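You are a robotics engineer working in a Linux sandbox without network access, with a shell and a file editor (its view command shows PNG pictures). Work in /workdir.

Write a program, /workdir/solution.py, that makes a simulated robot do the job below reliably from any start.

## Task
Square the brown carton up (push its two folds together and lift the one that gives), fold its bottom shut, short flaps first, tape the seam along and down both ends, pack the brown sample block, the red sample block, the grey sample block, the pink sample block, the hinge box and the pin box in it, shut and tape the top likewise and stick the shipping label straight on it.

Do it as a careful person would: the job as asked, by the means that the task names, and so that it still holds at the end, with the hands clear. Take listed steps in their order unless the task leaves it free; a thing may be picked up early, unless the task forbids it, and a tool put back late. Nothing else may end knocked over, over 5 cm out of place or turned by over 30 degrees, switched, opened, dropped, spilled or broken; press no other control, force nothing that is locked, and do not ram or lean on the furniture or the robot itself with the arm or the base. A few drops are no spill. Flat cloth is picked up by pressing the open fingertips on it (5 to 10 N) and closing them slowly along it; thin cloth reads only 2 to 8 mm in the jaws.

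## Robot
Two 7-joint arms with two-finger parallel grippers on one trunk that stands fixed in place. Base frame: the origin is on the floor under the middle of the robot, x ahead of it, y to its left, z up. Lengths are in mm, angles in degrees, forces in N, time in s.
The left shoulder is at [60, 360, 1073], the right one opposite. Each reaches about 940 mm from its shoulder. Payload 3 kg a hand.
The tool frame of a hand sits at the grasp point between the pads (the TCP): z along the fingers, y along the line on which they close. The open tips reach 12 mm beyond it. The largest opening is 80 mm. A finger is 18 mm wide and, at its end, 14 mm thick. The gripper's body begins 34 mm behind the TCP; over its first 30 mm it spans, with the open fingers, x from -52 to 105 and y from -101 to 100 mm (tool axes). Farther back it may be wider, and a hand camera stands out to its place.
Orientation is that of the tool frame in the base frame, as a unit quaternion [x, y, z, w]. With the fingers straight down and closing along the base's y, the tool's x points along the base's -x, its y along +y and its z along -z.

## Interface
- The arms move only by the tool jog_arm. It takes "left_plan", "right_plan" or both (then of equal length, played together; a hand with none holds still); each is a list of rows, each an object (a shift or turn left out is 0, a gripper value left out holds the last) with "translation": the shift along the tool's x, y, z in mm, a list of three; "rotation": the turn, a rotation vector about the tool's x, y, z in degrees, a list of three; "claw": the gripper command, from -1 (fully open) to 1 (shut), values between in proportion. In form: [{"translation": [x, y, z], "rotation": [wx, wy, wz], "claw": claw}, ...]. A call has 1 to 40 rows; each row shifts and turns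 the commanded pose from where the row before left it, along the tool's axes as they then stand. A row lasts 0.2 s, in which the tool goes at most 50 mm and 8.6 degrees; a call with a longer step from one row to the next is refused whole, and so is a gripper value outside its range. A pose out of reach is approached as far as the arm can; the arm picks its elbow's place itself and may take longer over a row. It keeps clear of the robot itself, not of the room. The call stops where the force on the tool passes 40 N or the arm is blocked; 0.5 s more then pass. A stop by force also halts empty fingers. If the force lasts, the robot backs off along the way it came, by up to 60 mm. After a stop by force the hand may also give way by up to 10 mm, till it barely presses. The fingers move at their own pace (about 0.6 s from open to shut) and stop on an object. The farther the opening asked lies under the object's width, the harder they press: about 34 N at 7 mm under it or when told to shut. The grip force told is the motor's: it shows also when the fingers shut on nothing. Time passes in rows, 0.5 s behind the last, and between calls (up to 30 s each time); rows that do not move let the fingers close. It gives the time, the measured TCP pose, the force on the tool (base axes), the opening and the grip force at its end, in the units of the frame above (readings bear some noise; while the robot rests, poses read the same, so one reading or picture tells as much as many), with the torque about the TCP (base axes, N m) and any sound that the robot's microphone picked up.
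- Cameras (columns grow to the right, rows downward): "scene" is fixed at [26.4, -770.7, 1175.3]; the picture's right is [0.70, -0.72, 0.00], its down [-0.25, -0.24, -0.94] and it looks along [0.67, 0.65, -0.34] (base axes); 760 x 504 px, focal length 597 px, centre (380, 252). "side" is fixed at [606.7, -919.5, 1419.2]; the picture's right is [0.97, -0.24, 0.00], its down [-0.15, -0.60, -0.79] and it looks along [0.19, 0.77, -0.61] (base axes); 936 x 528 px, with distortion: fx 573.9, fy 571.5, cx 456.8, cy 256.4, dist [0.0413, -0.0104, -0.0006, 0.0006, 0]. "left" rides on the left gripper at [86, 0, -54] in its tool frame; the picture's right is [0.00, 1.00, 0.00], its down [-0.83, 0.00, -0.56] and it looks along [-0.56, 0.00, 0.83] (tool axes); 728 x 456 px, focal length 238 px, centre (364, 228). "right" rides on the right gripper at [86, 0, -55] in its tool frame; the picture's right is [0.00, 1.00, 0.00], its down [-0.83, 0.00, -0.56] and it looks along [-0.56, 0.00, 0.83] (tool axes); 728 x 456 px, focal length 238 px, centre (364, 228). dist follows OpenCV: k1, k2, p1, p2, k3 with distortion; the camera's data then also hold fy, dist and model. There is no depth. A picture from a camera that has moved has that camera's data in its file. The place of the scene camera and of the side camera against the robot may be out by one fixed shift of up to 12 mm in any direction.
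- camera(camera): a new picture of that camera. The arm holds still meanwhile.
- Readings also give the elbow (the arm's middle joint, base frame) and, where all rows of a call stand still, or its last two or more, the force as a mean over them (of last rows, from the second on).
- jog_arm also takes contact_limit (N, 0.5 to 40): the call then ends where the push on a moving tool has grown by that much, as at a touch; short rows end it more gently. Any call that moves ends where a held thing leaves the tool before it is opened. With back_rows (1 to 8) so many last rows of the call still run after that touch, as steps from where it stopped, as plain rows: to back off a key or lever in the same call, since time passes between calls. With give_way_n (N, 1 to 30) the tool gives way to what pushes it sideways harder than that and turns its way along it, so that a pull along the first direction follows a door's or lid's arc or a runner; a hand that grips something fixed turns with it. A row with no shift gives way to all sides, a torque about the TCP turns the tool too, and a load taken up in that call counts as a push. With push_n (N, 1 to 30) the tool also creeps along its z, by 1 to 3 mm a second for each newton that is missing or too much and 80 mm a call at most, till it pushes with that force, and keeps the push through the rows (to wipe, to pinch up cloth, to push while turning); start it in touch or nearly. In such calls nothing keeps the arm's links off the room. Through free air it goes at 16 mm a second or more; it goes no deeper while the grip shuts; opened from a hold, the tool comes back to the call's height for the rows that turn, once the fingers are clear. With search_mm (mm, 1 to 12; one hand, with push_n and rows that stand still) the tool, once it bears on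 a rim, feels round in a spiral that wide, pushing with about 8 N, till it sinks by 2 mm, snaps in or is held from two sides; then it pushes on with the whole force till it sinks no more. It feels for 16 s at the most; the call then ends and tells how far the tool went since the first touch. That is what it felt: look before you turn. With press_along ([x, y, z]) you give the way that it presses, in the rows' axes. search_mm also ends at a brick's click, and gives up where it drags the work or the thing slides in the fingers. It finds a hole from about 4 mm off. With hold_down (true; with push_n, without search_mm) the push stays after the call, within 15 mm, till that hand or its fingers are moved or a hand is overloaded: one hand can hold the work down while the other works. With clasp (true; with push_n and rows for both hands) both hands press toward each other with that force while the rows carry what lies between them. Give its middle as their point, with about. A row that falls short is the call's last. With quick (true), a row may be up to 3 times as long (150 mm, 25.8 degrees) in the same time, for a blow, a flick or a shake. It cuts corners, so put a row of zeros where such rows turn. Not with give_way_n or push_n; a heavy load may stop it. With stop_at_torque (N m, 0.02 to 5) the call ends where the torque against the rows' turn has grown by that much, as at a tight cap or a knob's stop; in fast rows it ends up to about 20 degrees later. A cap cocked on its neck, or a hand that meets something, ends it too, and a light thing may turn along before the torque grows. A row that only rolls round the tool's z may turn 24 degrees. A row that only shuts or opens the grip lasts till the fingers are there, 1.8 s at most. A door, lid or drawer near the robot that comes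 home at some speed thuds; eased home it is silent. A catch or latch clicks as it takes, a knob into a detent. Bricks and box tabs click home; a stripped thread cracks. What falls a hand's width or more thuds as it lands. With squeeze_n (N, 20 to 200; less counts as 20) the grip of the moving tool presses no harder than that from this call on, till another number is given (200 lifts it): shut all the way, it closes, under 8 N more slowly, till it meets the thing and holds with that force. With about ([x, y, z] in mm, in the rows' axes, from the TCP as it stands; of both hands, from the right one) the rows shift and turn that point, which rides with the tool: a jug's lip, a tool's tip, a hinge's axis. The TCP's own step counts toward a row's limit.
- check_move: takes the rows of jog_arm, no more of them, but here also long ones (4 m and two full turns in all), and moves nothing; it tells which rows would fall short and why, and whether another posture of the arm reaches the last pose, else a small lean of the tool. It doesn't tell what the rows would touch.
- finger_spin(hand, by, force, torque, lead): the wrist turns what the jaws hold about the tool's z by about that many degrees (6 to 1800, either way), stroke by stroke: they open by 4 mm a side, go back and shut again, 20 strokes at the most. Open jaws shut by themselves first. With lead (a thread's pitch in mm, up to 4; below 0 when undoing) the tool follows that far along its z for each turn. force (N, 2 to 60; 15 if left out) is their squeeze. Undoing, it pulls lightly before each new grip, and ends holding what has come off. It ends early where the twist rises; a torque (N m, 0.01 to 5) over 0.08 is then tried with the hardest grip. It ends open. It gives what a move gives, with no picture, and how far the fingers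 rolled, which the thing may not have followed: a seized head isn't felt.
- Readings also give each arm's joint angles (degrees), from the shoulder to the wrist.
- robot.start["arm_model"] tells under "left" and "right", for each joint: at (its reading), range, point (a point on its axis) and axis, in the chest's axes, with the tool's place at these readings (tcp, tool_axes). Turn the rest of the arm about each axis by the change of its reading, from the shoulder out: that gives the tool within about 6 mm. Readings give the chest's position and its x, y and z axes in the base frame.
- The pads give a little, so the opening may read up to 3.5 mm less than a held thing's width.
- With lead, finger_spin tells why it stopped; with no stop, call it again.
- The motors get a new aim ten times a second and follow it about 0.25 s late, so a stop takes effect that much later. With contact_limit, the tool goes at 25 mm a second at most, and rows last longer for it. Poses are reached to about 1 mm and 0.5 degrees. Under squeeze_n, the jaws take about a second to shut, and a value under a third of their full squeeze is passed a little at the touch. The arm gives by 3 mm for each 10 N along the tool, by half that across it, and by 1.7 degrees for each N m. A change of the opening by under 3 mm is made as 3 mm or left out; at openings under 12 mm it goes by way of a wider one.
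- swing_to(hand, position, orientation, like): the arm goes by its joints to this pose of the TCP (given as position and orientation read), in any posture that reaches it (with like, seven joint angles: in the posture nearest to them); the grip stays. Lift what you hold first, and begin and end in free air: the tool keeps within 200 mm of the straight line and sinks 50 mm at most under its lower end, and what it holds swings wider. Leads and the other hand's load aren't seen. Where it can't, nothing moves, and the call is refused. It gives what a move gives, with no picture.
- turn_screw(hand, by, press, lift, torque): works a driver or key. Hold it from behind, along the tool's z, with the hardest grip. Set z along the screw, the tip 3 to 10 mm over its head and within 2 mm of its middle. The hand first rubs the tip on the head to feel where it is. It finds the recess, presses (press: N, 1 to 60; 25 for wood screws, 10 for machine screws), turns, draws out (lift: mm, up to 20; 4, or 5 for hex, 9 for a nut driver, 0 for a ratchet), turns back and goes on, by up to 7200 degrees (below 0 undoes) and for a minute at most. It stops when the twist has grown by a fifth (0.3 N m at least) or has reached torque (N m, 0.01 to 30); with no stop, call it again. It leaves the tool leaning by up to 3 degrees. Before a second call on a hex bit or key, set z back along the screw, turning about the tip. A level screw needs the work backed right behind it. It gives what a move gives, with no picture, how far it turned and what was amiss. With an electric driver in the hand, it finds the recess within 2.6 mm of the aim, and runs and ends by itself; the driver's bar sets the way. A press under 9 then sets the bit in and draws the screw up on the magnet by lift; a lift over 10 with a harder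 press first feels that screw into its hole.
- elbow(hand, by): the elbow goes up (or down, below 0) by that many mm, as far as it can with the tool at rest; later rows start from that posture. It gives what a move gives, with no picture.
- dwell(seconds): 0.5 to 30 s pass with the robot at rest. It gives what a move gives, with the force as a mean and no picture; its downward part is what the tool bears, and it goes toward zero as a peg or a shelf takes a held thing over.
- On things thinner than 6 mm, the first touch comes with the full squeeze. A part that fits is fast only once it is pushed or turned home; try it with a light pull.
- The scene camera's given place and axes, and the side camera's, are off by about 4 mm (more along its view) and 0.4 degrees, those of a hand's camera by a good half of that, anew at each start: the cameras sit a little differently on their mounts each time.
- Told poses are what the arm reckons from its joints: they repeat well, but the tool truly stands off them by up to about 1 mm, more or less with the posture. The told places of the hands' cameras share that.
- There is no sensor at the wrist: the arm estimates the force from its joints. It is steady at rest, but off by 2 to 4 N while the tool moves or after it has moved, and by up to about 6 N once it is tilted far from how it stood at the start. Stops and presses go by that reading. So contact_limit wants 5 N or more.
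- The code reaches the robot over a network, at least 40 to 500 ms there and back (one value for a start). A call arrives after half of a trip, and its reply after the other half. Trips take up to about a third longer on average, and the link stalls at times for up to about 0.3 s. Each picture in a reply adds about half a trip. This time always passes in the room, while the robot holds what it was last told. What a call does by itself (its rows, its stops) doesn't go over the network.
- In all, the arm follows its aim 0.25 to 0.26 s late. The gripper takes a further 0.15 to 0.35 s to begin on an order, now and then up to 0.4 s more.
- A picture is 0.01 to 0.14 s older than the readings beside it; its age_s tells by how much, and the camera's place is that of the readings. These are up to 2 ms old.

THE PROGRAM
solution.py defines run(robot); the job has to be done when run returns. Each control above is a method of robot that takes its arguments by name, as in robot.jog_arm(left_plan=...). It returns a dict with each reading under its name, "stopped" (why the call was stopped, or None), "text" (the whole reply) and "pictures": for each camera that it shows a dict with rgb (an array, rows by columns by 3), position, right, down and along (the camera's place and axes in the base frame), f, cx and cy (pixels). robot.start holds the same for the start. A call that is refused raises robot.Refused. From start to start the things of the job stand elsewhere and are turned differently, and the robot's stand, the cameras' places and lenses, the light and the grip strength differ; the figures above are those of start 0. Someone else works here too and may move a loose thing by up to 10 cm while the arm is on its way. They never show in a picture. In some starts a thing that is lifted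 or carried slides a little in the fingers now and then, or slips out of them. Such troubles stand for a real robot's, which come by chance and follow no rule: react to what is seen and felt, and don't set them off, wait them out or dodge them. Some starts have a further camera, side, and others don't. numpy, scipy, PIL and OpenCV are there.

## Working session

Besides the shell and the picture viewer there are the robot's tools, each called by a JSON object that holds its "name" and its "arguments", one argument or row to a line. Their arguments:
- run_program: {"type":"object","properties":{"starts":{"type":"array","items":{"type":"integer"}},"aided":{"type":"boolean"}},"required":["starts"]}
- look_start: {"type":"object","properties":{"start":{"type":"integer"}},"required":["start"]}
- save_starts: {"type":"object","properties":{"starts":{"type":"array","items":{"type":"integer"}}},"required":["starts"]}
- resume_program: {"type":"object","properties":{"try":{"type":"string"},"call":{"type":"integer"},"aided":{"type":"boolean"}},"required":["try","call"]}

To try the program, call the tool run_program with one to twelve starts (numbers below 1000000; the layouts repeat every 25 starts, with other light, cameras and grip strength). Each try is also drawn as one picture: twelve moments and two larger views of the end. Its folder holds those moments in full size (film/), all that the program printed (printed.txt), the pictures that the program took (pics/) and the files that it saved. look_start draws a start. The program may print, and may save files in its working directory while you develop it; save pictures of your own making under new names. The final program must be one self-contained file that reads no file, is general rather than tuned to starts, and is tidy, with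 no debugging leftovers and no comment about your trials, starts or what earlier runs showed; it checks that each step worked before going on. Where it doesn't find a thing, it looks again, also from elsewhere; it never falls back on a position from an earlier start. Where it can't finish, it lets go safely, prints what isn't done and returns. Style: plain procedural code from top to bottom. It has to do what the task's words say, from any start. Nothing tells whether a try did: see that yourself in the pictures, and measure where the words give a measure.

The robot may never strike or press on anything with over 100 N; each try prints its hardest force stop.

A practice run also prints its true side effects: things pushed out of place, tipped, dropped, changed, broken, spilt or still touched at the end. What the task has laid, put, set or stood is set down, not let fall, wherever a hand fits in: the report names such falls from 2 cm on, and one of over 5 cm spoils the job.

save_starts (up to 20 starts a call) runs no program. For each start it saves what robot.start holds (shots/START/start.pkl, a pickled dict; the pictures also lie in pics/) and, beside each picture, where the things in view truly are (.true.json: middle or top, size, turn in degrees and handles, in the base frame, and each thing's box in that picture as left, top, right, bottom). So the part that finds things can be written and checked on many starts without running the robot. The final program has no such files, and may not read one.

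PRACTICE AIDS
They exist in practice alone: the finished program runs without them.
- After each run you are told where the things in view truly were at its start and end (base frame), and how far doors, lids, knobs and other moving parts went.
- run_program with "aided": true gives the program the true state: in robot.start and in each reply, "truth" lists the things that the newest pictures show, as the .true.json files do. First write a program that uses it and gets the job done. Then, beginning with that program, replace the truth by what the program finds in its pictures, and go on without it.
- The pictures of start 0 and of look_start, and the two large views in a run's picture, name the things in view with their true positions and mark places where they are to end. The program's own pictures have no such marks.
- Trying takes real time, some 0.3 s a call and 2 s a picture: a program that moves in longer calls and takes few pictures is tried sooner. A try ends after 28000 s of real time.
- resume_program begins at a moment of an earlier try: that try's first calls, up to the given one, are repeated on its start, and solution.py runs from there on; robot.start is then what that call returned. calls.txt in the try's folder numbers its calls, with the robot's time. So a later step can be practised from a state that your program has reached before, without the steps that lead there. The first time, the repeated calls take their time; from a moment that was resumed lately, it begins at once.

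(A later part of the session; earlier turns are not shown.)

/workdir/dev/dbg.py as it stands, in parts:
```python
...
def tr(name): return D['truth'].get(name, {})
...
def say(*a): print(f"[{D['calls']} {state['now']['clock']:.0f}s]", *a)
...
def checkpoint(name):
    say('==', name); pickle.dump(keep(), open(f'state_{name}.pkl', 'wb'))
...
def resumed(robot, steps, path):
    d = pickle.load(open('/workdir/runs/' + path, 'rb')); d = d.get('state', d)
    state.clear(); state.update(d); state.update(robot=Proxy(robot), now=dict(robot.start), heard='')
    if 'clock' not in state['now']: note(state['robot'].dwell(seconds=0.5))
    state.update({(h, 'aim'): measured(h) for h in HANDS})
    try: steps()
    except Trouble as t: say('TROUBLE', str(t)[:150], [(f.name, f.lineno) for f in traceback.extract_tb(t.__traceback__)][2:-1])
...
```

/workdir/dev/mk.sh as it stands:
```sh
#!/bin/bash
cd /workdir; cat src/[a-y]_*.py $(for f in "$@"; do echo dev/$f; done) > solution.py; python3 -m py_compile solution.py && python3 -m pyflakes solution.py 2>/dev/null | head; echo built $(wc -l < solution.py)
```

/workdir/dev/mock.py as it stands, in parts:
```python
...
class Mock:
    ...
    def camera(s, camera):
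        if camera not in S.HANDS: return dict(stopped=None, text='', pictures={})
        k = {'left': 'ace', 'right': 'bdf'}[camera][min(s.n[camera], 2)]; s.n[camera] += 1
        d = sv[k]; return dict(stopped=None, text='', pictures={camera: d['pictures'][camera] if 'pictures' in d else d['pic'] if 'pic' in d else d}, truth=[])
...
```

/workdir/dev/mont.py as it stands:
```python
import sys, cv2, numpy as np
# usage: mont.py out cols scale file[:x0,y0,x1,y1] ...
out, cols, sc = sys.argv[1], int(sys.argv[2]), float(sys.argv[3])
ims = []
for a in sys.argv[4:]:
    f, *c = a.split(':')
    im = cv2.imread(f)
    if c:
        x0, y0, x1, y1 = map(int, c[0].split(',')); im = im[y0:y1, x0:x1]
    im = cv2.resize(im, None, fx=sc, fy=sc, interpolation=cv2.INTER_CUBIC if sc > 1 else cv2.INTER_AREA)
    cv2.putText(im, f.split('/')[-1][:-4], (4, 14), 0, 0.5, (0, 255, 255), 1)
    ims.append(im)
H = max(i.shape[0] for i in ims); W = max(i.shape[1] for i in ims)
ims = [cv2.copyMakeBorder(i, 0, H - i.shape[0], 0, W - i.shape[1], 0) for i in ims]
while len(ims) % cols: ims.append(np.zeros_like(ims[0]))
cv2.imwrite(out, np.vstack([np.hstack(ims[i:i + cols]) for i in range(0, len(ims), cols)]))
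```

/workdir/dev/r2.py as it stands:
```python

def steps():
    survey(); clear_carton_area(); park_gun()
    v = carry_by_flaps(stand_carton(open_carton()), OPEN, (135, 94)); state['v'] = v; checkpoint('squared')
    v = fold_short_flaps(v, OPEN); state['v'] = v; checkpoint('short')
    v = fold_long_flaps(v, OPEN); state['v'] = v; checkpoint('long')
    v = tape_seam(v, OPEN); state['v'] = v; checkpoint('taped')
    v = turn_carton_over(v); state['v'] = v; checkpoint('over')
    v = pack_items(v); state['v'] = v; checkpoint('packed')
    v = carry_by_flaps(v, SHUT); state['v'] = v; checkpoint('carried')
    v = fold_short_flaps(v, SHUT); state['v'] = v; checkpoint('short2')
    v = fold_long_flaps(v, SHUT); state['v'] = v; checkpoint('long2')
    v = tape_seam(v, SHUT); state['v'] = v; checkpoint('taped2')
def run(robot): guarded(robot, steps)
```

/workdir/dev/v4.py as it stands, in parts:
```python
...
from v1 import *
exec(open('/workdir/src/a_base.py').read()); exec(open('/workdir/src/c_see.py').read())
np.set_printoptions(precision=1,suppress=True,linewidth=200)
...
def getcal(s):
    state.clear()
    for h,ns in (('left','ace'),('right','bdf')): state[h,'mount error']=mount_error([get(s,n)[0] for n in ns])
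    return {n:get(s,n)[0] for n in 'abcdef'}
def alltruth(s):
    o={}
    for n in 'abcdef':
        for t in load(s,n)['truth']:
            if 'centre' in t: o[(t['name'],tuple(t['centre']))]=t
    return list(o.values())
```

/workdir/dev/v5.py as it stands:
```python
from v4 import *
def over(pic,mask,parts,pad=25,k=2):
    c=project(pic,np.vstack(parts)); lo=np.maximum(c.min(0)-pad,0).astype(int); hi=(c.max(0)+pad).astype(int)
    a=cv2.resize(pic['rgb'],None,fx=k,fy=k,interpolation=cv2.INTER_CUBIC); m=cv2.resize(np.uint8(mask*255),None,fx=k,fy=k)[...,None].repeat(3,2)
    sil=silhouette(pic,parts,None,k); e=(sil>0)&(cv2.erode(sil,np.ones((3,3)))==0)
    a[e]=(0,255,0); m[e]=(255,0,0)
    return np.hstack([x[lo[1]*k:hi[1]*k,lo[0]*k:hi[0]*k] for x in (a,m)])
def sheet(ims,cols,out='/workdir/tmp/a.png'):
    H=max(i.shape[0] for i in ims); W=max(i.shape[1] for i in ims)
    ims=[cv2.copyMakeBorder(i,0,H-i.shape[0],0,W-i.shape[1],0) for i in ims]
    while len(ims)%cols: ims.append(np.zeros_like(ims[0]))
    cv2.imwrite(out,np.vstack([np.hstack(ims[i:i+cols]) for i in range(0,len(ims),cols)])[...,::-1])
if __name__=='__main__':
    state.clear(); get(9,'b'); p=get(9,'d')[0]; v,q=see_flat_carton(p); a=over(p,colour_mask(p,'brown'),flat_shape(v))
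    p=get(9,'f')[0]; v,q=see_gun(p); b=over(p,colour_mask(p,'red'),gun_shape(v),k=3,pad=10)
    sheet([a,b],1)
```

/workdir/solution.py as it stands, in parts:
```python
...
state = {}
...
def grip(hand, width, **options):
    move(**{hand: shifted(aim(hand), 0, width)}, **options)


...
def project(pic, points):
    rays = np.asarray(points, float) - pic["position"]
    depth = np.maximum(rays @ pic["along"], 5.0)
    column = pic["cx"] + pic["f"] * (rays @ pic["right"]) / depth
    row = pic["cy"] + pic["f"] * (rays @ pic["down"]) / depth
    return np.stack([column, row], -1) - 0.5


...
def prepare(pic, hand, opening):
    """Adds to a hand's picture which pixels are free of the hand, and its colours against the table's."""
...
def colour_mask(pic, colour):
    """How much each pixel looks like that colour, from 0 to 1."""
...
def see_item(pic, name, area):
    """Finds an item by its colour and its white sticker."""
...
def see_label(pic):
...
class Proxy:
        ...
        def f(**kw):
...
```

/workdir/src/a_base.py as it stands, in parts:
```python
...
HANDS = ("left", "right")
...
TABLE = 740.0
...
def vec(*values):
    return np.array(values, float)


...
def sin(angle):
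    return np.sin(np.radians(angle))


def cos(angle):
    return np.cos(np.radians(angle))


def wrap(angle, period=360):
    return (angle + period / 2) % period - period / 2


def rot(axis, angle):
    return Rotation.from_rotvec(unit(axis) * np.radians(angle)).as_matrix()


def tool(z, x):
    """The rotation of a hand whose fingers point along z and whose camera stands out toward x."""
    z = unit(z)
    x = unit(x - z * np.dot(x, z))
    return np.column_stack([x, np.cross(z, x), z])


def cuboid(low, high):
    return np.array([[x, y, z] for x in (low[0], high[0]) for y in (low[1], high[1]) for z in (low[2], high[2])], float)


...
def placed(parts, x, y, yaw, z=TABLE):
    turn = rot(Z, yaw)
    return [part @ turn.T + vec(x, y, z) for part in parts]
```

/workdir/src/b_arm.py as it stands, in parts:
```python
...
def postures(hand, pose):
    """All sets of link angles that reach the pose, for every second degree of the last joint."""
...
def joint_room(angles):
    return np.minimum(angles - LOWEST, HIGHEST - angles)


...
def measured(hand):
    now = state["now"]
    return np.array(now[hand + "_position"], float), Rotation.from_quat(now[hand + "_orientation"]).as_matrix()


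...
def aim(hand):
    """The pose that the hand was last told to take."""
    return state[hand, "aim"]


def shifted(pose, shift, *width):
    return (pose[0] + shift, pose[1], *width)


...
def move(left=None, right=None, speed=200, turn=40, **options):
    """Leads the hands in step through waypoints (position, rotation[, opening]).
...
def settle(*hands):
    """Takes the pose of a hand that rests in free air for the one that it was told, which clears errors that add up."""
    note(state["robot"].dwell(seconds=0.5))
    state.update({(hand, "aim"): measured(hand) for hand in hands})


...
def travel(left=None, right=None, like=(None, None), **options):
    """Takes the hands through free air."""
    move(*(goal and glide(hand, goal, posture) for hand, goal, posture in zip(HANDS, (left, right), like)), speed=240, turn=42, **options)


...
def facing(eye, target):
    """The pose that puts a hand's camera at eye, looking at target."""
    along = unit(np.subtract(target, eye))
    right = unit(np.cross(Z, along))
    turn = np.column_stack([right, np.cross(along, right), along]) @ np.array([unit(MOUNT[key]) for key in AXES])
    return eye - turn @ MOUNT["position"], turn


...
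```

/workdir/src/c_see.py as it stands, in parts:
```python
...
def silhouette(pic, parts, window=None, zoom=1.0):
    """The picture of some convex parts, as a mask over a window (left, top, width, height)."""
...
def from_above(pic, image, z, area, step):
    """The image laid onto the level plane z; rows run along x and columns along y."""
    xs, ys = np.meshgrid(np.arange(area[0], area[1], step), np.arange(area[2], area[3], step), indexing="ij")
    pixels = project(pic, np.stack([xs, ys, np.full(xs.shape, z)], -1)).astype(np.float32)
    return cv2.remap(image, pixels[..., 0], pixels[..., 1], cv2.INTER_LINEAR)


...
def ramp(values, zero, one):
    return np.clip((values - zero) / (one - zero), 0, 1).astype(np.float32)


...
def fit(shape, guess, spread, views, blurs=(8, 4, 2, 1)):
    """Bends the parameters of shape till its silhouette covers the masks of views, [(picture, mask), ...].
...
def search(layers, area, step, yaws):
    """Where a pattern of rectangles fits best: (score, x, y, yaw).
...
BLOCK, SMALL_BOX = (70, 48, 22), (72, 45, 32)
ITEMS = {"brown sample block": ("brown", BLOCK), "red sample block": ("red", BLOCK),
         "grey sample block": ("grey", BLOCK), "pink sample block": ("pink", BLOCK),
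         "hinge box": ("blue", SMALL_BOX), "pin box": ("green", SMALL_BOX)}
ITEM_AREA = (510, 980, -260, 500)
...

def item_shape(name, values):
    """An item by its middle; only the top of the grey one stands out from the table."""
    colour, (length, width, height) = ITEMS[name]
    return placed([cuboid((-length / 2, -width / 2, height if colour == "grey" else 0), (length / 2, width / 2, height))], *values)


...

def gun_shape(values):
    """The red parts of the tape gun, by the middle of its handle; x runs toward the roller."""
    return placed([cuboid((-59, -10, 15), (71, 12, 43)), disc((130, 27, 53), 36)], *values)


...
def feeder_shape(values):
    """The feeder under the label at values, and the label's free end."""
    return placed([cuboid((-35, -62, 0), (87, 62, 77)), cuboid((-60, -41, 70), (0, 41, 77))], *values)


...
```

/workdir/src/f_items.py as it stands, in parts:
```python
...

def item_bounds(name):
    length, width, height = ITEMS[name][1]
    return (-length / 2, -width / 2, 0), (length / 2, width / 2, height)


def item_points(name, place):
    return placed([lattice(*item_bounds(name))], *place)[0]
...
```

View /workdir/tmp/m.png

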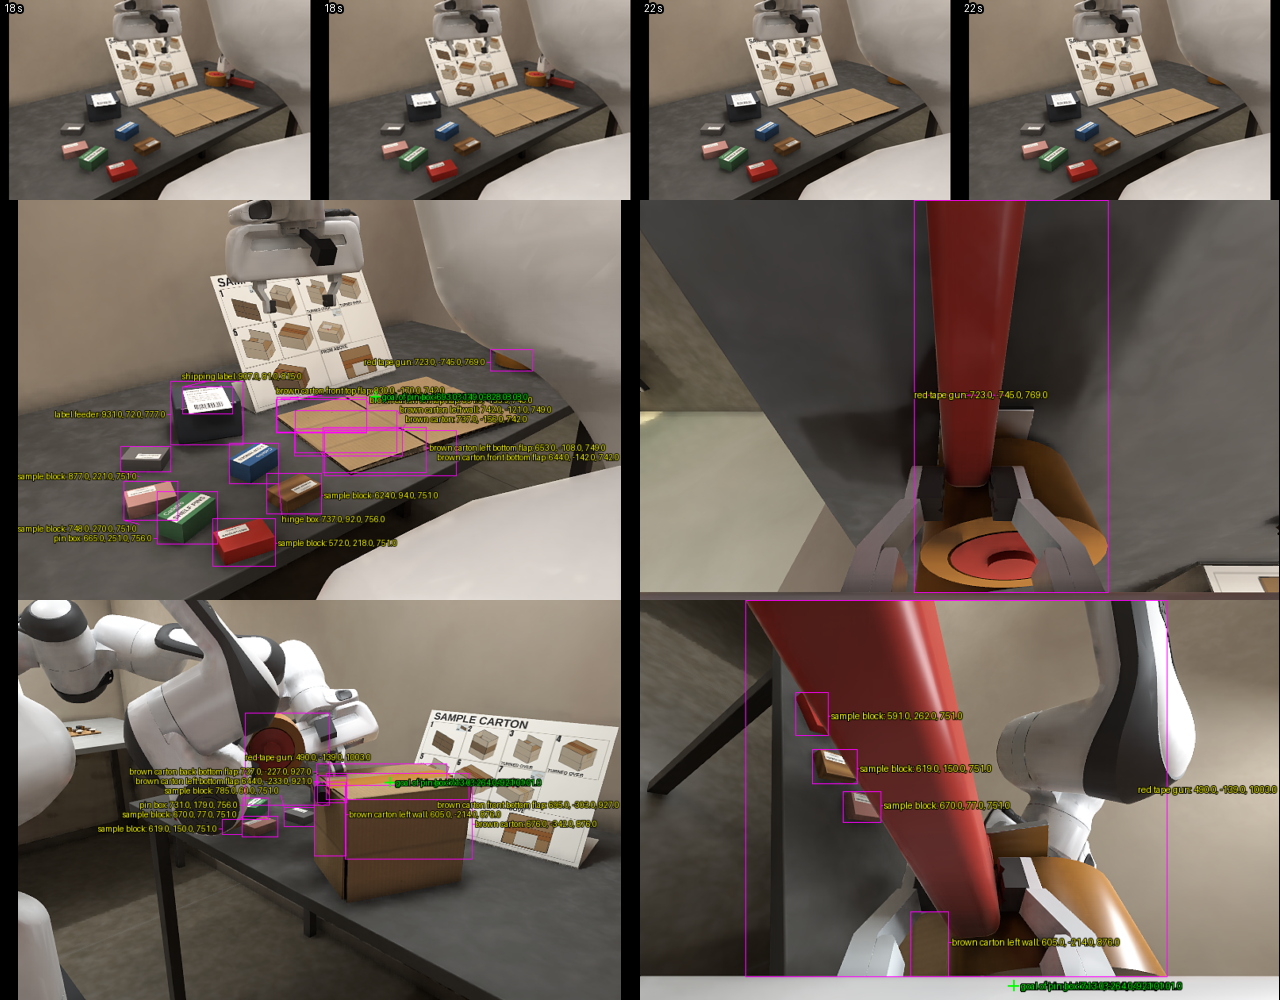

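```bash
cd /workdir && sed -n '7,12p' runs/058_start7/trace.txt | cut -c1-150; ls runs/058_start7/pics | grep png | tr '\n' ' '; cd runs/058_start7/pics && python3 ../../../dev/mont.py /workdir/tmp/m.png 2 0.85 009_left.png 015_left.png 019_left.png 032_left.png
```

```text
14 15.8 find_items [631, -71, 990] F[0.0, -0.7, 0.6] T[0.21, -0.02, -0.01] o79.9 q[16, 37, 29, 81, -19, 66, 32]  
15 17.8 find_items [670, 110, 1030] F[-0.3, -0.8, 1.0] T[0.33, 0.0, -0.14] o79.9 q[0, 29, 27, 87, -10, 75, 28]  
17 21.0 approach_item [632, -72, 880] F[-0.3, 0.6, 0.8] T[0.15, 0.02, -0.11] o79.9 q[16, 46, 27, 84, -23, 56, 35]  
18 21.9 approach_item [632, -72, 854] F[-1.5, -0.7, 0.1] T[0.22, -0.06, -0.18] o79.9 q[17, 48, 26, 84, -24, 53, 35]  
19 23.0 settle   
21 24.7 find_items [631, -72, 989] F[-0.9, 0.4, -0.1] T[0.11, -0.04, 0.05] o79.9 q[16, 38, 29, 81, -18, 66, 32]  
000_left.png 000_right.png 000_scene.png 000_side.png 002_left.png 003_right.png 006_left.png 007_right.png 009_left.png 010_right.png 015_left.png 019_left.png 024_left.png 027_left.png 032_left.png 036_left.png 041_left.png 051_left.png 053_left.png 058_left.png 062_left.png 067_left.png 071_left.png 076_left.png 080_left.png 082_left.png 087_left.png 091_left.png 096_left.png 100_left.png 105_left.png 109_left.png 113_left.png 117_left.png 122_left.png 126_left.png 130_left.png 134_left.png 138_left.png 142_left.png 144_left.png 148_left.png 152_left.png 157_left.png 160_left.png 162_left.png 
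```

View /workdir/tmp/m.png

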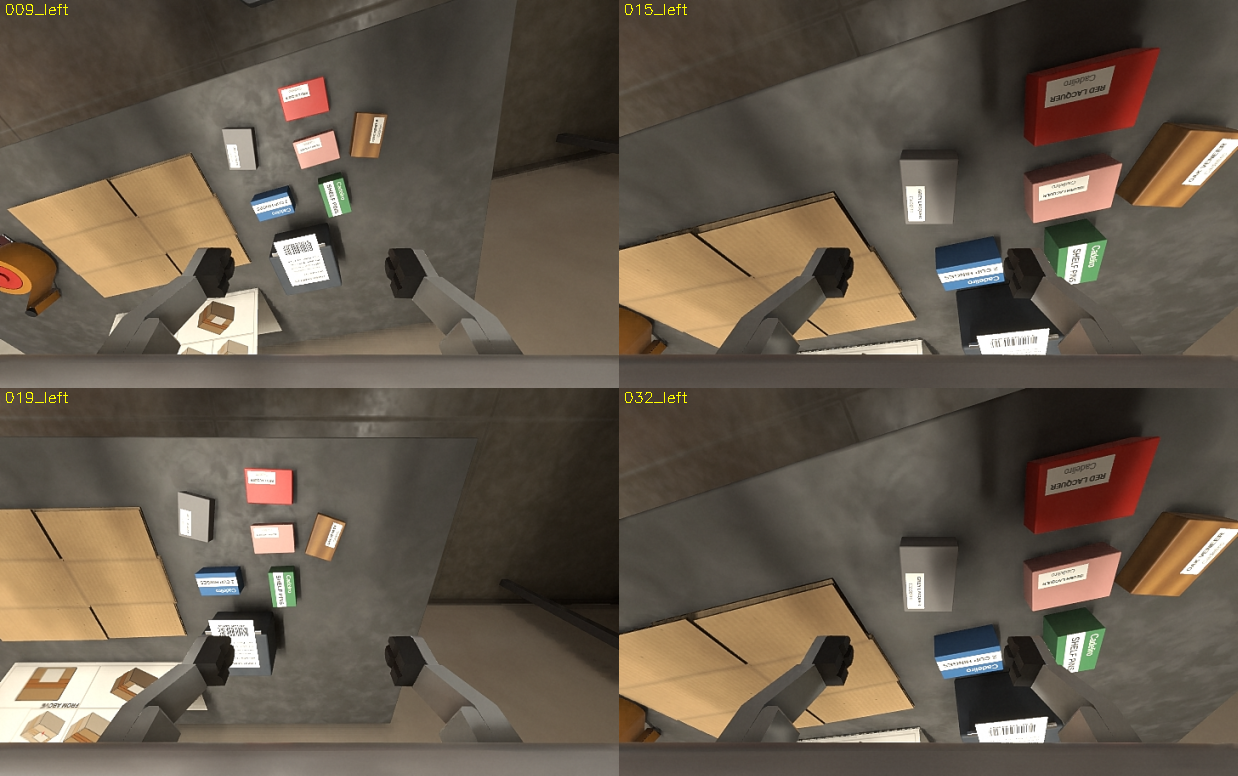

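```bash
cd /workdir
cat runs/058_start7/pics/015_left.json | head -c 600; echo; cat > dev/w1.py <<'E'
import sys, json, glob, importlib.util, numpy as np, cv2
spec = importlib.util.spec_from_file_location('sol', '/workdir/solution.py'); S = importlib.util.module_from_spec(spec); spec.loader.exec_module(S)
def load(f, op=80):
    d = json.load(open(f[:-4] + '.json')); d['rgb'] = cv2.imread(f)[..., ::-1]
    return S.prepare(d, f[:-4].split('_')[-1], op)
E
cat > tmp/a.py <<'E'
exec(open('/workdir/dev/w1.py').read())
R='/workdir/runs/058_start7/pics/'
p=load(R+'002_left.png'); S.state['label']=S.see_label(p)[0]
ims=[]
for n in (9,15,19,24,32,36,41,51,53,58,62,67):
    p=load(R+f'{n:03d}_left.png'); close=p['position'][2]<950
    v,q=S.see_item(p,'grey sample block',(540,720,-145,-5) if close else S.ITEM_AREA); print(n,p['position'].round(),v.round(1),round(q,2))
    if n in (15,58):
        c=S.project(p,[*v[:2],762]).astype(int); sl=np.s_[max(c[1]-90,0):max(c[1]-90,0)+180,c[0]-90:c[0]+90]
        ims+= [p['rgb'][sl][...,::-1], np.dstack([np.uint8(255*S.colour_mask(p,'grey'))]*3)[sl]]
cv2.imwrite('/workdir/tmp/m.png',cv2.resize(np.hstack(ims),None,fx=1.7,fy=1.7))
E
python3 tmp/a.py
```

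```text
{"position": [546.8, -49.2, 907.6], "right": [0.2568, 0.9664, 0.0009], "down": [0.7986, -0.2127, 0.563], "along": [0.5442, -0.1439, -0.8265], "f": 237.5, "cx": 364.0, "cy": 228.0, "age_s": 0.034}
9 [ 595.   61. 1096.] [645.8 -74.2 345.4] 1.0
15 [547. -49. 908.] [647.5 -76.1 162.2] 0.47
19 [ 593.  110. 1096.] [645.3 -73.8 345.5] 1.0
24 [549. -50. 908.] [647.7 -76.5 162.2] 0.43
32 [548. -51. 908.] [647.4 -76.1 162.6] 0.42
36 [ 592.  111. 1094.] [645.4 -73.8 345.3] 1.0
41 [547. -49. 906.] [647.1 -75.9 162.7] 0.41
51 [ 593.  110. 1096.] [578.1 -64.4 351.6] 0.39
53 [ 625.  202. 1105.] [580.6 -63.7 347. ] 0.91
58 [680. -88. 907.] [582.2 -68.8 345.2] 0.36
62 [ 593.  111. 1094.] [579.4 -64.6 348.7] 0.59
67 [679. -86. 907.] [582.7 -67.2 347.7] 0.31
```

View /workdir/tmp/m.png

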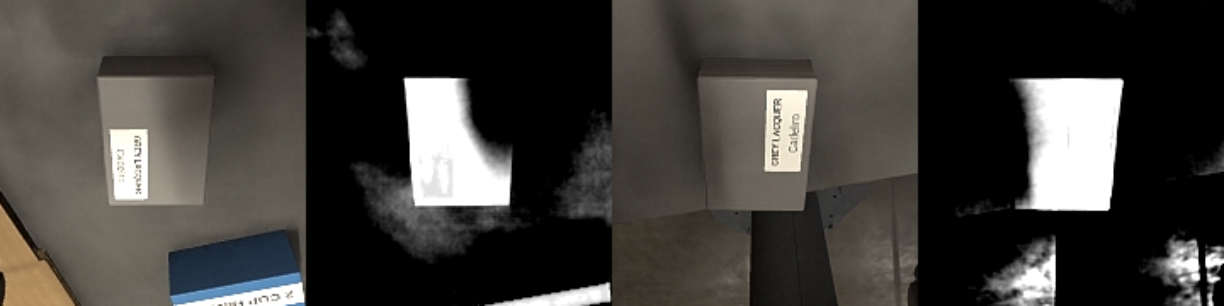

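```bash
cd /workdir && cat dev/v9.py | head -20; cat > tmp/a.py <<'E'
exec(open('/workdir/dev/w1.py').read())
R='/workdir/runs/058_start7/pics/'
p=load(R+'002_left.png')
ims=[]
for n,(x,y,yaw) in ((15,(647,-75,165)),(58,(583,-64,166))):
    p=load(R+f'{n:03d}_left.png')
    us,vs=np.meshgrid(np.arange(-45,45,0.25),np.arange(32,-32,-0.25))
    P=np.stack([us,vs,0*us],-1)@S.rot(S.Z,yaw).T+(x,y,762)
    px=S.project(p,P).astype(np.float32); im=cv2.remap(np.ascontiguousarray(p['rgb']),px[...,0],px[...,1],cv2.INTER_LINEAR)
    g=cv2.remap(p['light'],px[...,0],px[...,1],cv2.INTER_LINEAR)
    m=g>np.percentile(g,93)-0.45
    print(us[m].min(),us[m].max(),vs[m].min(),vs[m].max())
    gu=np.diff(g[60:200].mean(0)); gv=np.diff(g[:,60:300].mean(1))
    print('u',[(us[0,i]+.125,round(float(gu[i]),3)) for i in range(1,len(gu)-1) if abs(gu[i])>0.008 and abs(gu[i])>=np.abs(gu[max(0,i-8):i+8]).max()])
    print('v',[(vs[i,0]-.125,round(float(gv[i]),3)) for i in range(1,len(gv)-1) if abs(gv[i])>0.008 and abs(gv[i])>=np.abs(gv[max(0,i-8):i+8]).max()])
E
python3 tmp/a.py
```

```text
from v5 import *
np.set_printoptions(precision=2)
CD=[];GD=[];E={}
for s in ST:
    P=getcal(s); T=alltruth(s)
    state['label']=see_label(P['a'])[0]
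    its=[t for t in T if 'block' in t['name'] or ' box' in t['name']]
    for n in 'ac':
        t0=time.time(); o=f'{s:2d}{n}'
        for name in ITEMS:
            v,q,sc=see_item(P[n],name,(510,950,-220,440)); t=min(its,key=lambda t:np.hypot(*(v[:2]-t['centre'][:2])))
            e=np.r_[v[:2]-t['centre'][:2],wrap(v[2]-t['yaw'],180)]; E.setdefault((name,n),[]).append(np.r_[e,q,sc])
            if np.abs(e).max()>5: print(s,n,name,e,round(q,2),round(sc,2),t['centre'])
print(time.time()-t0)
for k in E: print(k,np.median(E[k],0),np.std(E[k],0)[:3],np.min(E[k],0)[3:])
-30.5 12.25 -8.0 22.25
u [(np.float64(-31.875), 0.048), (np.float64(-27.125), 0.018), (np.float64(12.375), -0.056), (np.float64(36.625), -0.12), (np.float64(41.125), -0.013)]
v [(np.float64(23.125), 0.07), (np.float64(19.875), 0.078), (np.float64(14.375), 0.009), (np.float64(9.625), -0.031), (np.float64(6.875), 0.038), (np.float64(3.625), -0.09), (np.float64(-22.625), -0.056)]
-31.25 9.0 4.0 20.5
u [(np.float64(-43.875), -0.058), (np.float64(-36.125), 0.12), (np.float64(-31.125), 0.068), (np.float64(-27.125), -0.011), (np.float64(-22.875), -0.01), (np.float64(-19.375), -0.011), (np.float64(-10.125), 0.014), (np.float64(9.125), -0.057), (np.float64(32.375), -0.136)]
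v [(np.float64(29.875), -0.012), (np.float64(23.875), 0.117), (np.float64(20.375), 0.111), (np.float64(14.875), 0.013), (np.float64(10.125), -0.044), (np.float64(7.125), 0.059), (np.float64(4.125), -0.119), (np.float64(-14.375), -0.014), (np.float64(-22.375), -0.053)]
```

```bash
cd /workdir && python3 - <<'E'
p='/workdir/src/c_see.py'; s=open(p).read()
a=s.index("def item_shape"); b=s.index("def gun_shape")
s=s[:a]+'''def outline(x0, x1, y0, y1):
    """Rectangles for search that tell how much lighter it is just inside this outline than just outside."""
    bands = ((2, x0, x1, y0, y1), (-1, x0 + 2, x1 - 2, y0 + 2, y1 - 2), (-1, x0 - 2, x1 + 2, y0 - 2, y1 + 2))
    band = 4 * (x1 - x0 + y1 - y0)
    return [(weight * (u1 - u0) * (v1 - v0) / band, u0, u1, v0, v1) for weight, u0, u1, v0, v1 in bands]


def see_item(pic, name, area):
    """Finds an item by its colour and its white sticker; the grey one hardly differs from the table but at its edges."""
    colour, (length, width, height) = ITEMS[name]
    a, b = length / 2, width / 2
    pic = dict(pic, free=pic["free"] * (silhouette(pic, feeder_shape(state["label"])) == 0))
    mask = colour_mask(pic, colour)
    body, bright = (from_above(pic, image * pic["free"], TABLE + height, area, 3) for image in (mask, ramp(pic["light"], 0, 2)))
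    around = (-3, -a - 16, a + 16, -b - 16, b + 16)
    if height == BLOCK[2]:
        layers = [(body, [(1, -a, a, -4, b), (1, -a, -9, -b, b), (1, -a, a, -b, b), around]),
                  (bright, [(1, -8, 30, -18, -5), (-0.5, -a, a, 0, b), (-0.5, -a, -12, -b, b)])]
    else:
        layers = [(body, [(1.5, -a, a, 6, b), (1.5, -a, a, -b, -14), around]),
                  (bright, [(1, -a, a, -12, 4), (-0.5, -a, a, 6, b), (-0.5, -a, a, -b, -14)])]
    score, x, y, yaw = search(layers, area, 3, range(0, 360, 15))
    if colour == "grey":
        near = (x - 60, x + 60, y - 60, y + 60)
        layers = [(from_above(pic, pic["light"], TABLE + height, near, 1), outline(-34, 34, -23, 23) + outline(-11, 29, -19.5, -3.5))]
        contrast, *values = search(layers, near, 1, yaw + np.arange(-15, 16, 1.5))
        return vec(*values), contrast if score > 0.8 else 0
    top = silhouette(pic, placed([cuboid((-a - 3, -b + 1, height), (a + 3, b - 3, height))], x, y, yaw)) / np.float32(255)
    sticker = top * ramp(np.hypot(pic["red"], pic["blue"]), 0.3, 0.2) * ramp(pic["light"], 0.1, 0.4)
    values, quality = fit(lambda values: placed([cuboid(*item_bounds(name))], *values), (x, y, yaw), (8, 8, 12),
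                          [(pic, np.maximum(mask, sticker))], (2, 1))
    return values, quality if score > 1.0 else 0


'''+s[b:]
s=s.replace('''def outline(x0''','''def item_bounds(name):
    length, width, height = ITEMS[name][1]
    return (-length / 2, -width / 2, 0), (length / 2, width / 2, height)


def outline(x0''')
open(p,'w').write(s)
p='/workdir/src/f_items.py'; s=open(p).read()
s=s.replace('''def item_bounds(name):
    length, width, height = ITEMS[name][1]
    return (-length / 2, -width / 2, 0), (length / 2, width / 2, height)


''','')
open(p,'w').write(s)
E
bash dev/mk.sh dbg.py r2.py; cat dev/v4.py dev/v5.py | head -40; cat > tmp/a.py <<'E'
exec(open('/workdir/dev/w1.py').read())
import time
R='/workdir/runs/058_start7/pics/'
p=load(R+'002_left.png'); S.state['label']=S.see_label(p)[0]
for n in (9,15,19,24,32,36,41,51,53,58,62,67):
    p=load(R+f'{n:03d}_left.png'); close=p['position'][2]<950; t=time.time()
    v,q=S.see_item(p,'grey sample block',(540,720,-145,-5) if close else S.ITEM_AREA); print(n,p['position'].round(),v.round(1),round(q,2), round(time.time()-t,2))
E
python3 tmp/a.py
```

```text
built 1321
import time
from v1 import *
exec(open('/workdir/src/a_base.py').read()); exec(open('/workdir/src/c_see.py').read())
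np.set_printoptions(precision=1,suppress=True,linewidth=200)
def get(s,n):
    d=load(s,n); h='left' if n in 'ace' else 'right'; r=d['r']
    return prepare(d['pic'],h,r[h+'_opening']),d['truth']
def getcal(s):
    state.clear()
    for h,ns in (('left','ace'),('right','bdf')): state[h,'mount error']=mount_error([get(s,n)[0] for n in ns])
    return {n:get(s,n)[0] for n in 'abcdef'}
def alltruth(s):
    o={}
    for n in 'abcdef':
        for t in load(s,n)['truth']:
            if 'centre' in t: o[(t['name'],tuple(t['centre']))]=t
    return list(o.values())
from v4 import *
def over(pic,mask,parts,pad=25,k=2):
    c=project(pic,np.vstack(parts)); lo=np.maximum(c.min(0)-pad,0).astype(int); hi=(c.max(0)+pad).astype(int)
    a=cv2.resize(pic['rgb'],None,fx=k,fy=k,interpolation=cv2.INTER_CUBIC); m=cv2.resize(np.uint8(mask*255),None,fx=k,fy=k)[...,None].repeat(3,2)
    sil=silhouette(pic,parts,None,k); e=(sil>0)&(cv2.erode(sil,np.ones((3,3)))==0)
    a[e]=(0,255,0); m[e]=(255,0,0)
    return np.hstack([x[lo[1]*k:hi[1]*k,lo[0]*k:hi[0]*k] for x in (a,m)])
def sheet(ims,cols,out='/workdir/tmp/a.png'):
    H=max(i.shape[0] for i in ims); W=max(i.shape[1] for i in ims)
    ims=[cv2.copyMakeBorder(i,0,H-i.shape[0],0,W-i.shape[1],0) for i in ims]
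    while len(ims)%cols: ims.append(np.zeros_like(ims[0]))
    cv2.imwrite(out,np.vstack([np.hstack(ims[i:i+cols]) for i in range(0,len(ims),cols)])[...,::-1])
if __name__=='__main__':
    state.clear(); get(9,'b'); p=get(9,'d')[0]; v,q=see_flat_carton(p); a=over(p,colour_mask(p,'brown'),flat_shape(v))
    p=get(9,'f')[0]; v,q=see_gun(p); b=over(p,colour_mask(p,'red'),gun_shape(v),k=3,pad=10)
    sheet([a,b],1)
9 [ 595.   61. 1096.] [646. -74. 345.] 0.6 0.21
15 [547. -49. 908.] [ 657. -102.  165.] 0.36 0.08
19 [ 593.  110. 1096.] [645. -73. 345.] 0.6 0.21
24 [549. -50. 908.] [ 658.  -102.   166.5] 0.41 0.08
32 [548. -51. 908.] [ 657. -102.  165.] 0.39 0.08
36 [ 592.  111. 1094.] [645. -73. 345.] 0.62 0.21
41 [547. -49. 906.] [645. -71. 165.] 0.33 0.08
51 [ 593.  110. 1096.] [581.  -62.  346.5] 0.57 0.2
53 [ 625.  202. 1105.] [581.  -63.  346.5] 0.55 0.2
58 [680. -88. 907.] [585.  -65.  346.5] 0.99 0.08
62 [ 593.  111. 1094.] [581.  -63.  346.5] 0.55 0.21
67 [679. -86. 907.] [585.  -65.  346.5] 1.02 0.08
```

```bash
cd /workdir && sed -i 's/yaw + np.arange(-15, 16, 1.5))/yaw + np.add.outer((0, 180), np.arange(-15, 16, 1.5)).ravel())/' src/c_see.py && bash dev/mk.sh dbg.py r2.py && python3 tmp/a.py && cd dev && cat > v10.py <<'E'
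from v5 import *
np.set_printoptions(precision=2)
E={}
for s in ST:
    P=getcal(s); T=alltruth(s)
    state['label']=see_label(P['a'])[0]
    its=[t for t in T if 'block' in t['name'] or ' box' in t['name']]
    for n in 'ace':
        for name in ['grey sample block']:
            v,q=see_item(P[n],name,ITEM_AREA); t=min(its,key=lambda t:np.hypot(*(v[:2]-t['centre'][:2])))
            e=np.r_[v[:2]-t['centre'][:2],wrap(v[2]-t['yaw'],180)]; E.setdefault((name,n),[]).append(np.r_[e,q])
            if np.abs(e).max()>4 or q<0.45: print(s,n,name,e,round(q,2),t['centre'])
for k in E: print(k,np.median(E[k],0),np.std(E[k],0)[:3],np.sort(np.array(E[k])[:,3]))
E
python3 v10.py
```

```text
built 1321
9 [ 595.   61. 1096.] [646. -74. 345.] 0.6 0.21
15 [547. -49. 908.] [645. -75. 345.] 0.63 0.11
19 [ 593.  110. 1096.] [645. -73. 345.] 0.6 0.2
24 [549. -50. 908.] [645. -75. 345.] 0.68 0.11
32 [548. -51. 908.] [645. -75. 345.] 0.67 0.1
36 [ 592.  111. 1094.] [645. -73. 345.] 0.62 0.21
41 [547. -49. 906.] [645.  -75.  346.5] 0.58 0.1
51 [ 593.  110. 1096.] [581.  -62.  346.5] 0.57 0.21
53 [ 625.  202. 1105.] [581.  -63.  346.5] 0.55 0.21
58 [680. -88. 907.] [585.  -65.  346.5] 0.99 0.1
62 [ 593.  111. 1094.] [581.  -63.  346.5] 0.55 0.2
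67 [679. -86. 907.] [585.  -65.  346.5] 1.02 0.1
0 a grey sample block [-1.   0.   0.5] 0.42 [752.0, 51.0, 751.0]
5 a grey sample block [ 0.  -3.   0.5] 0.43 [877.0, 221.0, 751.0]
6 a grey sample block [-2.  2.  0.] 0.44 [685.0, 45.0, 751.0]
8 a grey sample block [0. 0. 1.] 0.37 [701.0, -95.0, 751.0]
9 a grey sample block [0. 0. 0.] 0.43 [741.0, 5.0, 751.0]
10 e grey sample block [ 0.   0.  -0.5] 0.42 [619.0, 32.0, 751.0]
11 a grey sample block [1. 1. 1.] 0.39 [757.0, -39.0, 751.0]
13 a grey sample block [ 0.  2. -1.] 0.41 [785.0, 60.0, 751.0]
('grey sample block', 'a') [0.   0.5  0.5  0.44] [0.75 1.64 1.26] [0.37 0.39 0.41 0.42 0.43 0.43 0.44 0.47 0.51 0.55 0.57 0.65]
('grey sample block', 'c') [0.   0.5  0.25 0.57] [0.72 1.01 0.59] [0.47 0.49 0.49 0.49 0.52 0.56 0.58 0.58 0.59 0.61 0.63 0.69]
('grey sample block', 'e') [0.   0.   0.   0.59] [0.64 0.72 0.66] [0.42 0.51 0.55 0.57 0.57 0.58 0.59 0.6  0.62 0.62 0.65 0.69]
```

```bash
cd /workdir && sed -i 's/return vec(\*values), contrast if score > 0.8 else 0/return vec(*values), 1.6 * contrast if score > 0.8 else 0/' src/c_see.py; python3 -c "
import json
for t in json.load(open('shots/5/pics/000_scene.true.json')) if isinstance(json.load(open('shots/5/pics/000_scene.true.json')),list) else json.load(open('shots/5/pics/000_scene.true.json')).values():
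    s=json.dumps(t)
    if 'label' in s: print(s[:500])
" | head -5; ls runs/*/gun_*.pkl | wc -l; cat > tmp/a.py <<'E'
exec(open('/workdir/dev/w1.py').read())
import pickle
np.set_printoptions(precision=1,suppress=True)
ims=[]
for f in sorted(glob.glob('/workdir/runs/049*/gun_*.pkl')):
    d=pickle.load(open(f,'rb')); p,R=d['pose']; t=d['truth']
    print(f[14:], R.T@(np.array(t['centre'])-p) if t else None, R[:,2].round(2))
    ims.append(d['pic']['rgb'][...,::-1])
cv2.imwrite('/workdir/tmp/m.png',cv2.resize(np.vstack([np.hstack([i[:,150:600] for i in ims[k:k+4]]) for k in (0,4)]),None,fx=0.7,fy=0.7))
E
python3 tmp/a.py
```

```text
[{"name": "brown carton", "centre": [737.0, -156.0, 742.0], "size": [240.0, 101.0, 4.0], "yaw": -99.0, "tilt": 0, "foot_top_z": [740.0, 743.0], "box": [348, 288, 484, 322]}, {"name": "sample block", "centre": [624.0, 94.0, 751.0], "size": [70.0, 48.0, 22.0], "yaw": -86.0, "tilt": 0, "foot_top_z": [740.0, 762.0], "box": [313, 344, 382, 395]}, {"name": "brown carton inside", "top": [693.0, -149.0, 828.0], "size": [228.0, 158.0], "yaw": -99.0}, {"name": "sample block", "centre": [572.0, 218.0, 751.
13Traceback (most recent call last):
  File "/workdir/tmp/a.py", line 9, in <module>
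    cv2.imwrite('/workdir/tmp/m.png',cv2.resize(np.vstack([np.hstack([i[:,150:600] for i in ims[k:k+4]]) for k in (0,4)]),None,fx=0.7,fy=0.7))
                                                           ~~~~~~~~~^^^^^^^^^^^^^^^^^^^^^^^^^^^^^^^^^^^^
    return _nx.concatenate(arrs, 1, dtype=dtype, casting=casting)
           ~~~~~~~~~~~~~~~^^^^^^^^^^^^^^^^^^^^^^^^^^^^^^^^^^^^^^^
ValueError: need at least one array to concatenate
```

View /workdir/tmp/m.png

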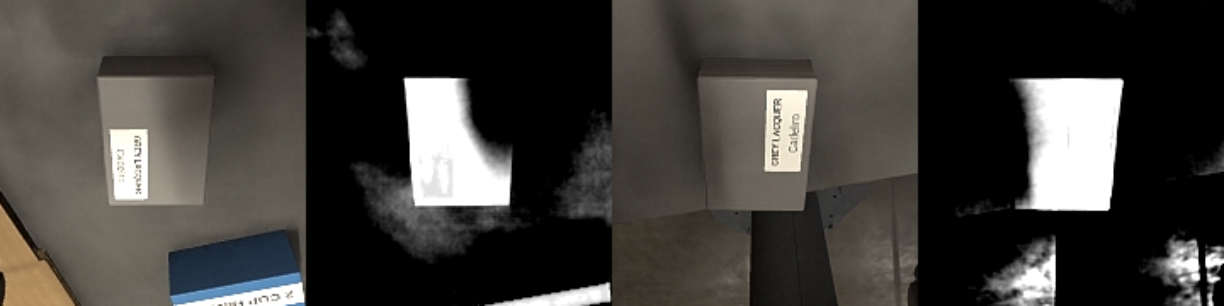

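```bash
cd /workdir && cat > tmp/a.py <<'E'
exec(open('/workdir/dev/w1.py').read())
globals().update(vars(S))
np.set_printoptions(precision=0,suppress=True,linewidth=200)
L=[]
for n in range(25):
    T=[t for f in glob.glob(f'/workdir/shots/{n}/pics/*.true.json') for t in (lambda d: d if isinstance(d,list) else [v for v in d.values() if isinstance(v,list)][0])(json.load(open(f))) if isinstance(t,dict) and t.get('name')=='shipping label']
    if n==0: print(T[0])
    L.append((*T[0]['centre'][:2],T[0]['yaw']+90))
np.save('/workdir/tmp/labels.npy',L)
for x,y,yaw in L:
    o=f'{x:.0f} {y:5.0f} {yaw:4.0f} |'
    for h in HANDS:
        for roll in (1,-1):
            for a in (35,45):
                R=rot(Z,yaw)@rot(Y,a)@tool(X,roll*Y); p=vec(x,y,824)+rot(Z,yaw)@(-50*X)
                f=postures(h,(p,R)); f=f[np.abs(f[:,2])<70] if len(f) else f
                o+=f' {joint_room(f).min(1).max() if len(f) else -1:3.0f}'
            o+=' ;'
    print(o)
E
python3 tmp/a.py
```

```text
{'name': 'shipping label', 'centre': [865.0, 25.0, 815.0], 'size': [76.0, 114.0, 0.0], 'yaw': -90.0, 'tilt': 0, 'foot_top_z': [814.0, 816.0], 'box': [438, 181, 503, 209]}
865    25    0 |  40  40 ;  40  28 ;  35  24 ;  35  35 ;
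891  -122   26 |  -1  -1 ;  -1  -1 ;  39  40 ;  28  38 ;
865    25    0 |  40  40 ;  40  28 ;  35  24 ;  35  35 ;
855     0  -10 |  39  39 ;  39  33 ;  38  34 ;  38  38 ;
865    25    0 |  40  40 ;  40  28 ;  35  24 ;  35  35 ;
907    81  -21 |  28  35 ;  31  35 ;  -1  -1 ;  -1  -1 ;
869    68   -9 |  40  39 ;  40  34 ;  26  22 ;  26  25 ;
865   -25    0 |  35  35 ;  35  24 ;  40  28 ;  40  40 ;
895   -65  -19 |  22  25 ;  20  23 ;  34  32 ;  34  34 ;
879    -8  -17 |  31  35 ;  31  33 ;  32  30 ;  32  32 ;
844   101  -10 |  27  43 ;  27  36 ;  26  24 ;  26  25 ;
880   -65  -22 |  25  29 ;  24  28 ;  36  35 ;  36  36 ;
861   -14  -16 |  35  37 ;  35  33 ;  36  35 ;  36  37 ;
913    89  -19 |  28  34 ;  29  34 ;  -1  -1 ;  -1  -1 ;
865    25    0 |  40  40 ;  40  28 ;  35  24 ;  35  35 ;
891    45   30 |  26  25 ;  26  25 ;  25  29 ;  25  29 ;
865   125    0 |  45  43 ;  45  34 ;  18  -1 ;  18  -1 ;
898   123    7 |  40  40 ;  40  28 ;  -1  -1 ;  -1  -1 ;
885    75   34 |  29  29 ;  29  29 ;  23  27 ;  23  27 ;
865    25    0 |  40  40 ;  40  28 ;  35  24 ;  35  35 ;
865    75    0 |  43  43 ;  43  32 ;  29  18 ;  29  29 ;
865    75    0 |  43  43 ;  43  32 ;  29  18 ;  29  29 ;
865    25    0 |  40  40 ;  40  28 ;  35  24 ;  35  35 ;
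806    10    0 |  48  48 ;  48  42 ;  46  40 ;  46  46 ;
865    75    0 |  43  43 ;  43  32 ;  29  18 ;  29  29 ;
```

```bash
cd /workdir && cat > src/l_label.py <<'E'


# ---------------------------------------------------------------- labelling

LABEL_PITCH = 45


def label_pinch(values, bend, width, gap=0):
    """The hand whose lower finger is gap mm under the label's free end, which is bent up by bend."""
    turn = rot(Z, values[2])
    along, normal = vec(cos(LABEL_PITCH), 0, -sin(LABEL_PITCH)), vec(sin(LABEL_PITCH), 0, cos(LABEL_PITCH))
    end = vec(-35, 0, 75) + 22 * vec(-cos(bend), 0, sin(bend))
    return vec(*values[:2], TABLE) + turn @ (end + 3 * along + (width / 2 - gap) * normal), turn @ tool(along, Y), width
E
cat > dev/x1.py <<'E'

def lab(tag):
    r = state['robot'].camera(camera='right'); state['robot'].camera(camera='left'); t = tr('shipping label'); n = state['now']
    say(tag, t.get('centre'), t.get('size'), t.get('yaw'), t.get('tilt'), 'tcp', measured('left')[0], n['left_ft_force'], n['left_opening'], state['heard'].split(), tr('label feeder').get('centre')); state['heard'] = ''
def steps():
    v = state['label']; back = rot(Z, v[2]) @ -X
    start = label_pinch(v, 0, 40, 8)
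    travel(left=shifted(start, 40 * back + 130 * Z, 40), right=facing(vec(800, -150, 1010), start[0] + 20 * Z))
    move(left=shifted(start, 40 * back + 25 * Z)); settle('left')
    move(left=start, speed=40); lab('start')
    move(left=[label_pinch(v, b, w) for b, w in ((0, 40), (15, 36), (30, 26))], speed=15); lab('hook')
    move(left=[label_pinch(v, b, w) for b, w in ((40, 14), (45, 0))], speed=15); grip('left', 0); lab('shut')
    hold = aim('left')
    for k, (b, z) in enumerate(((5, 15), (12, 40), (25, 70), (40, 110), (60, 150))):
        move(left=shifted(hold, b * back + z * Z), speed=25); lab(f'pull{k}')
    checkpoint('label')
def run(robot): resumed(robot, steps, '053_start5/state_taped.pkl')
E
bash dev/mk.sh dbg.py x1.py; cat > tmp/a.py <<'E'
exec(open('/workdir/dev/w1.py').read())
globals().update(vars(S))
import pickle
st=pickle.load(open('/workdir/runs/053_start5/state_taped.pkl','rb')); v=st['label']; print(v)
p=label_pinch(v,0,40,8); print(p[0]); f=postures('left',p); print(f[joint_room(f).min(1).argmax()].round())
f=postures('right',facing(vec(800, -150, 1010), p[0] + 20 * Z)); print(f[joint_room(f).min(1).argmax()].round())
E
python3 tmp/a.py
```

```text
built 1337
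[907.9  80.3 -21.2]
[864.7  97.1 821.4]
[-24.  65.   3. -69. -46. 179.  88.]
[ 18.  53.  -0. -53.  21. 117. -20.]
```

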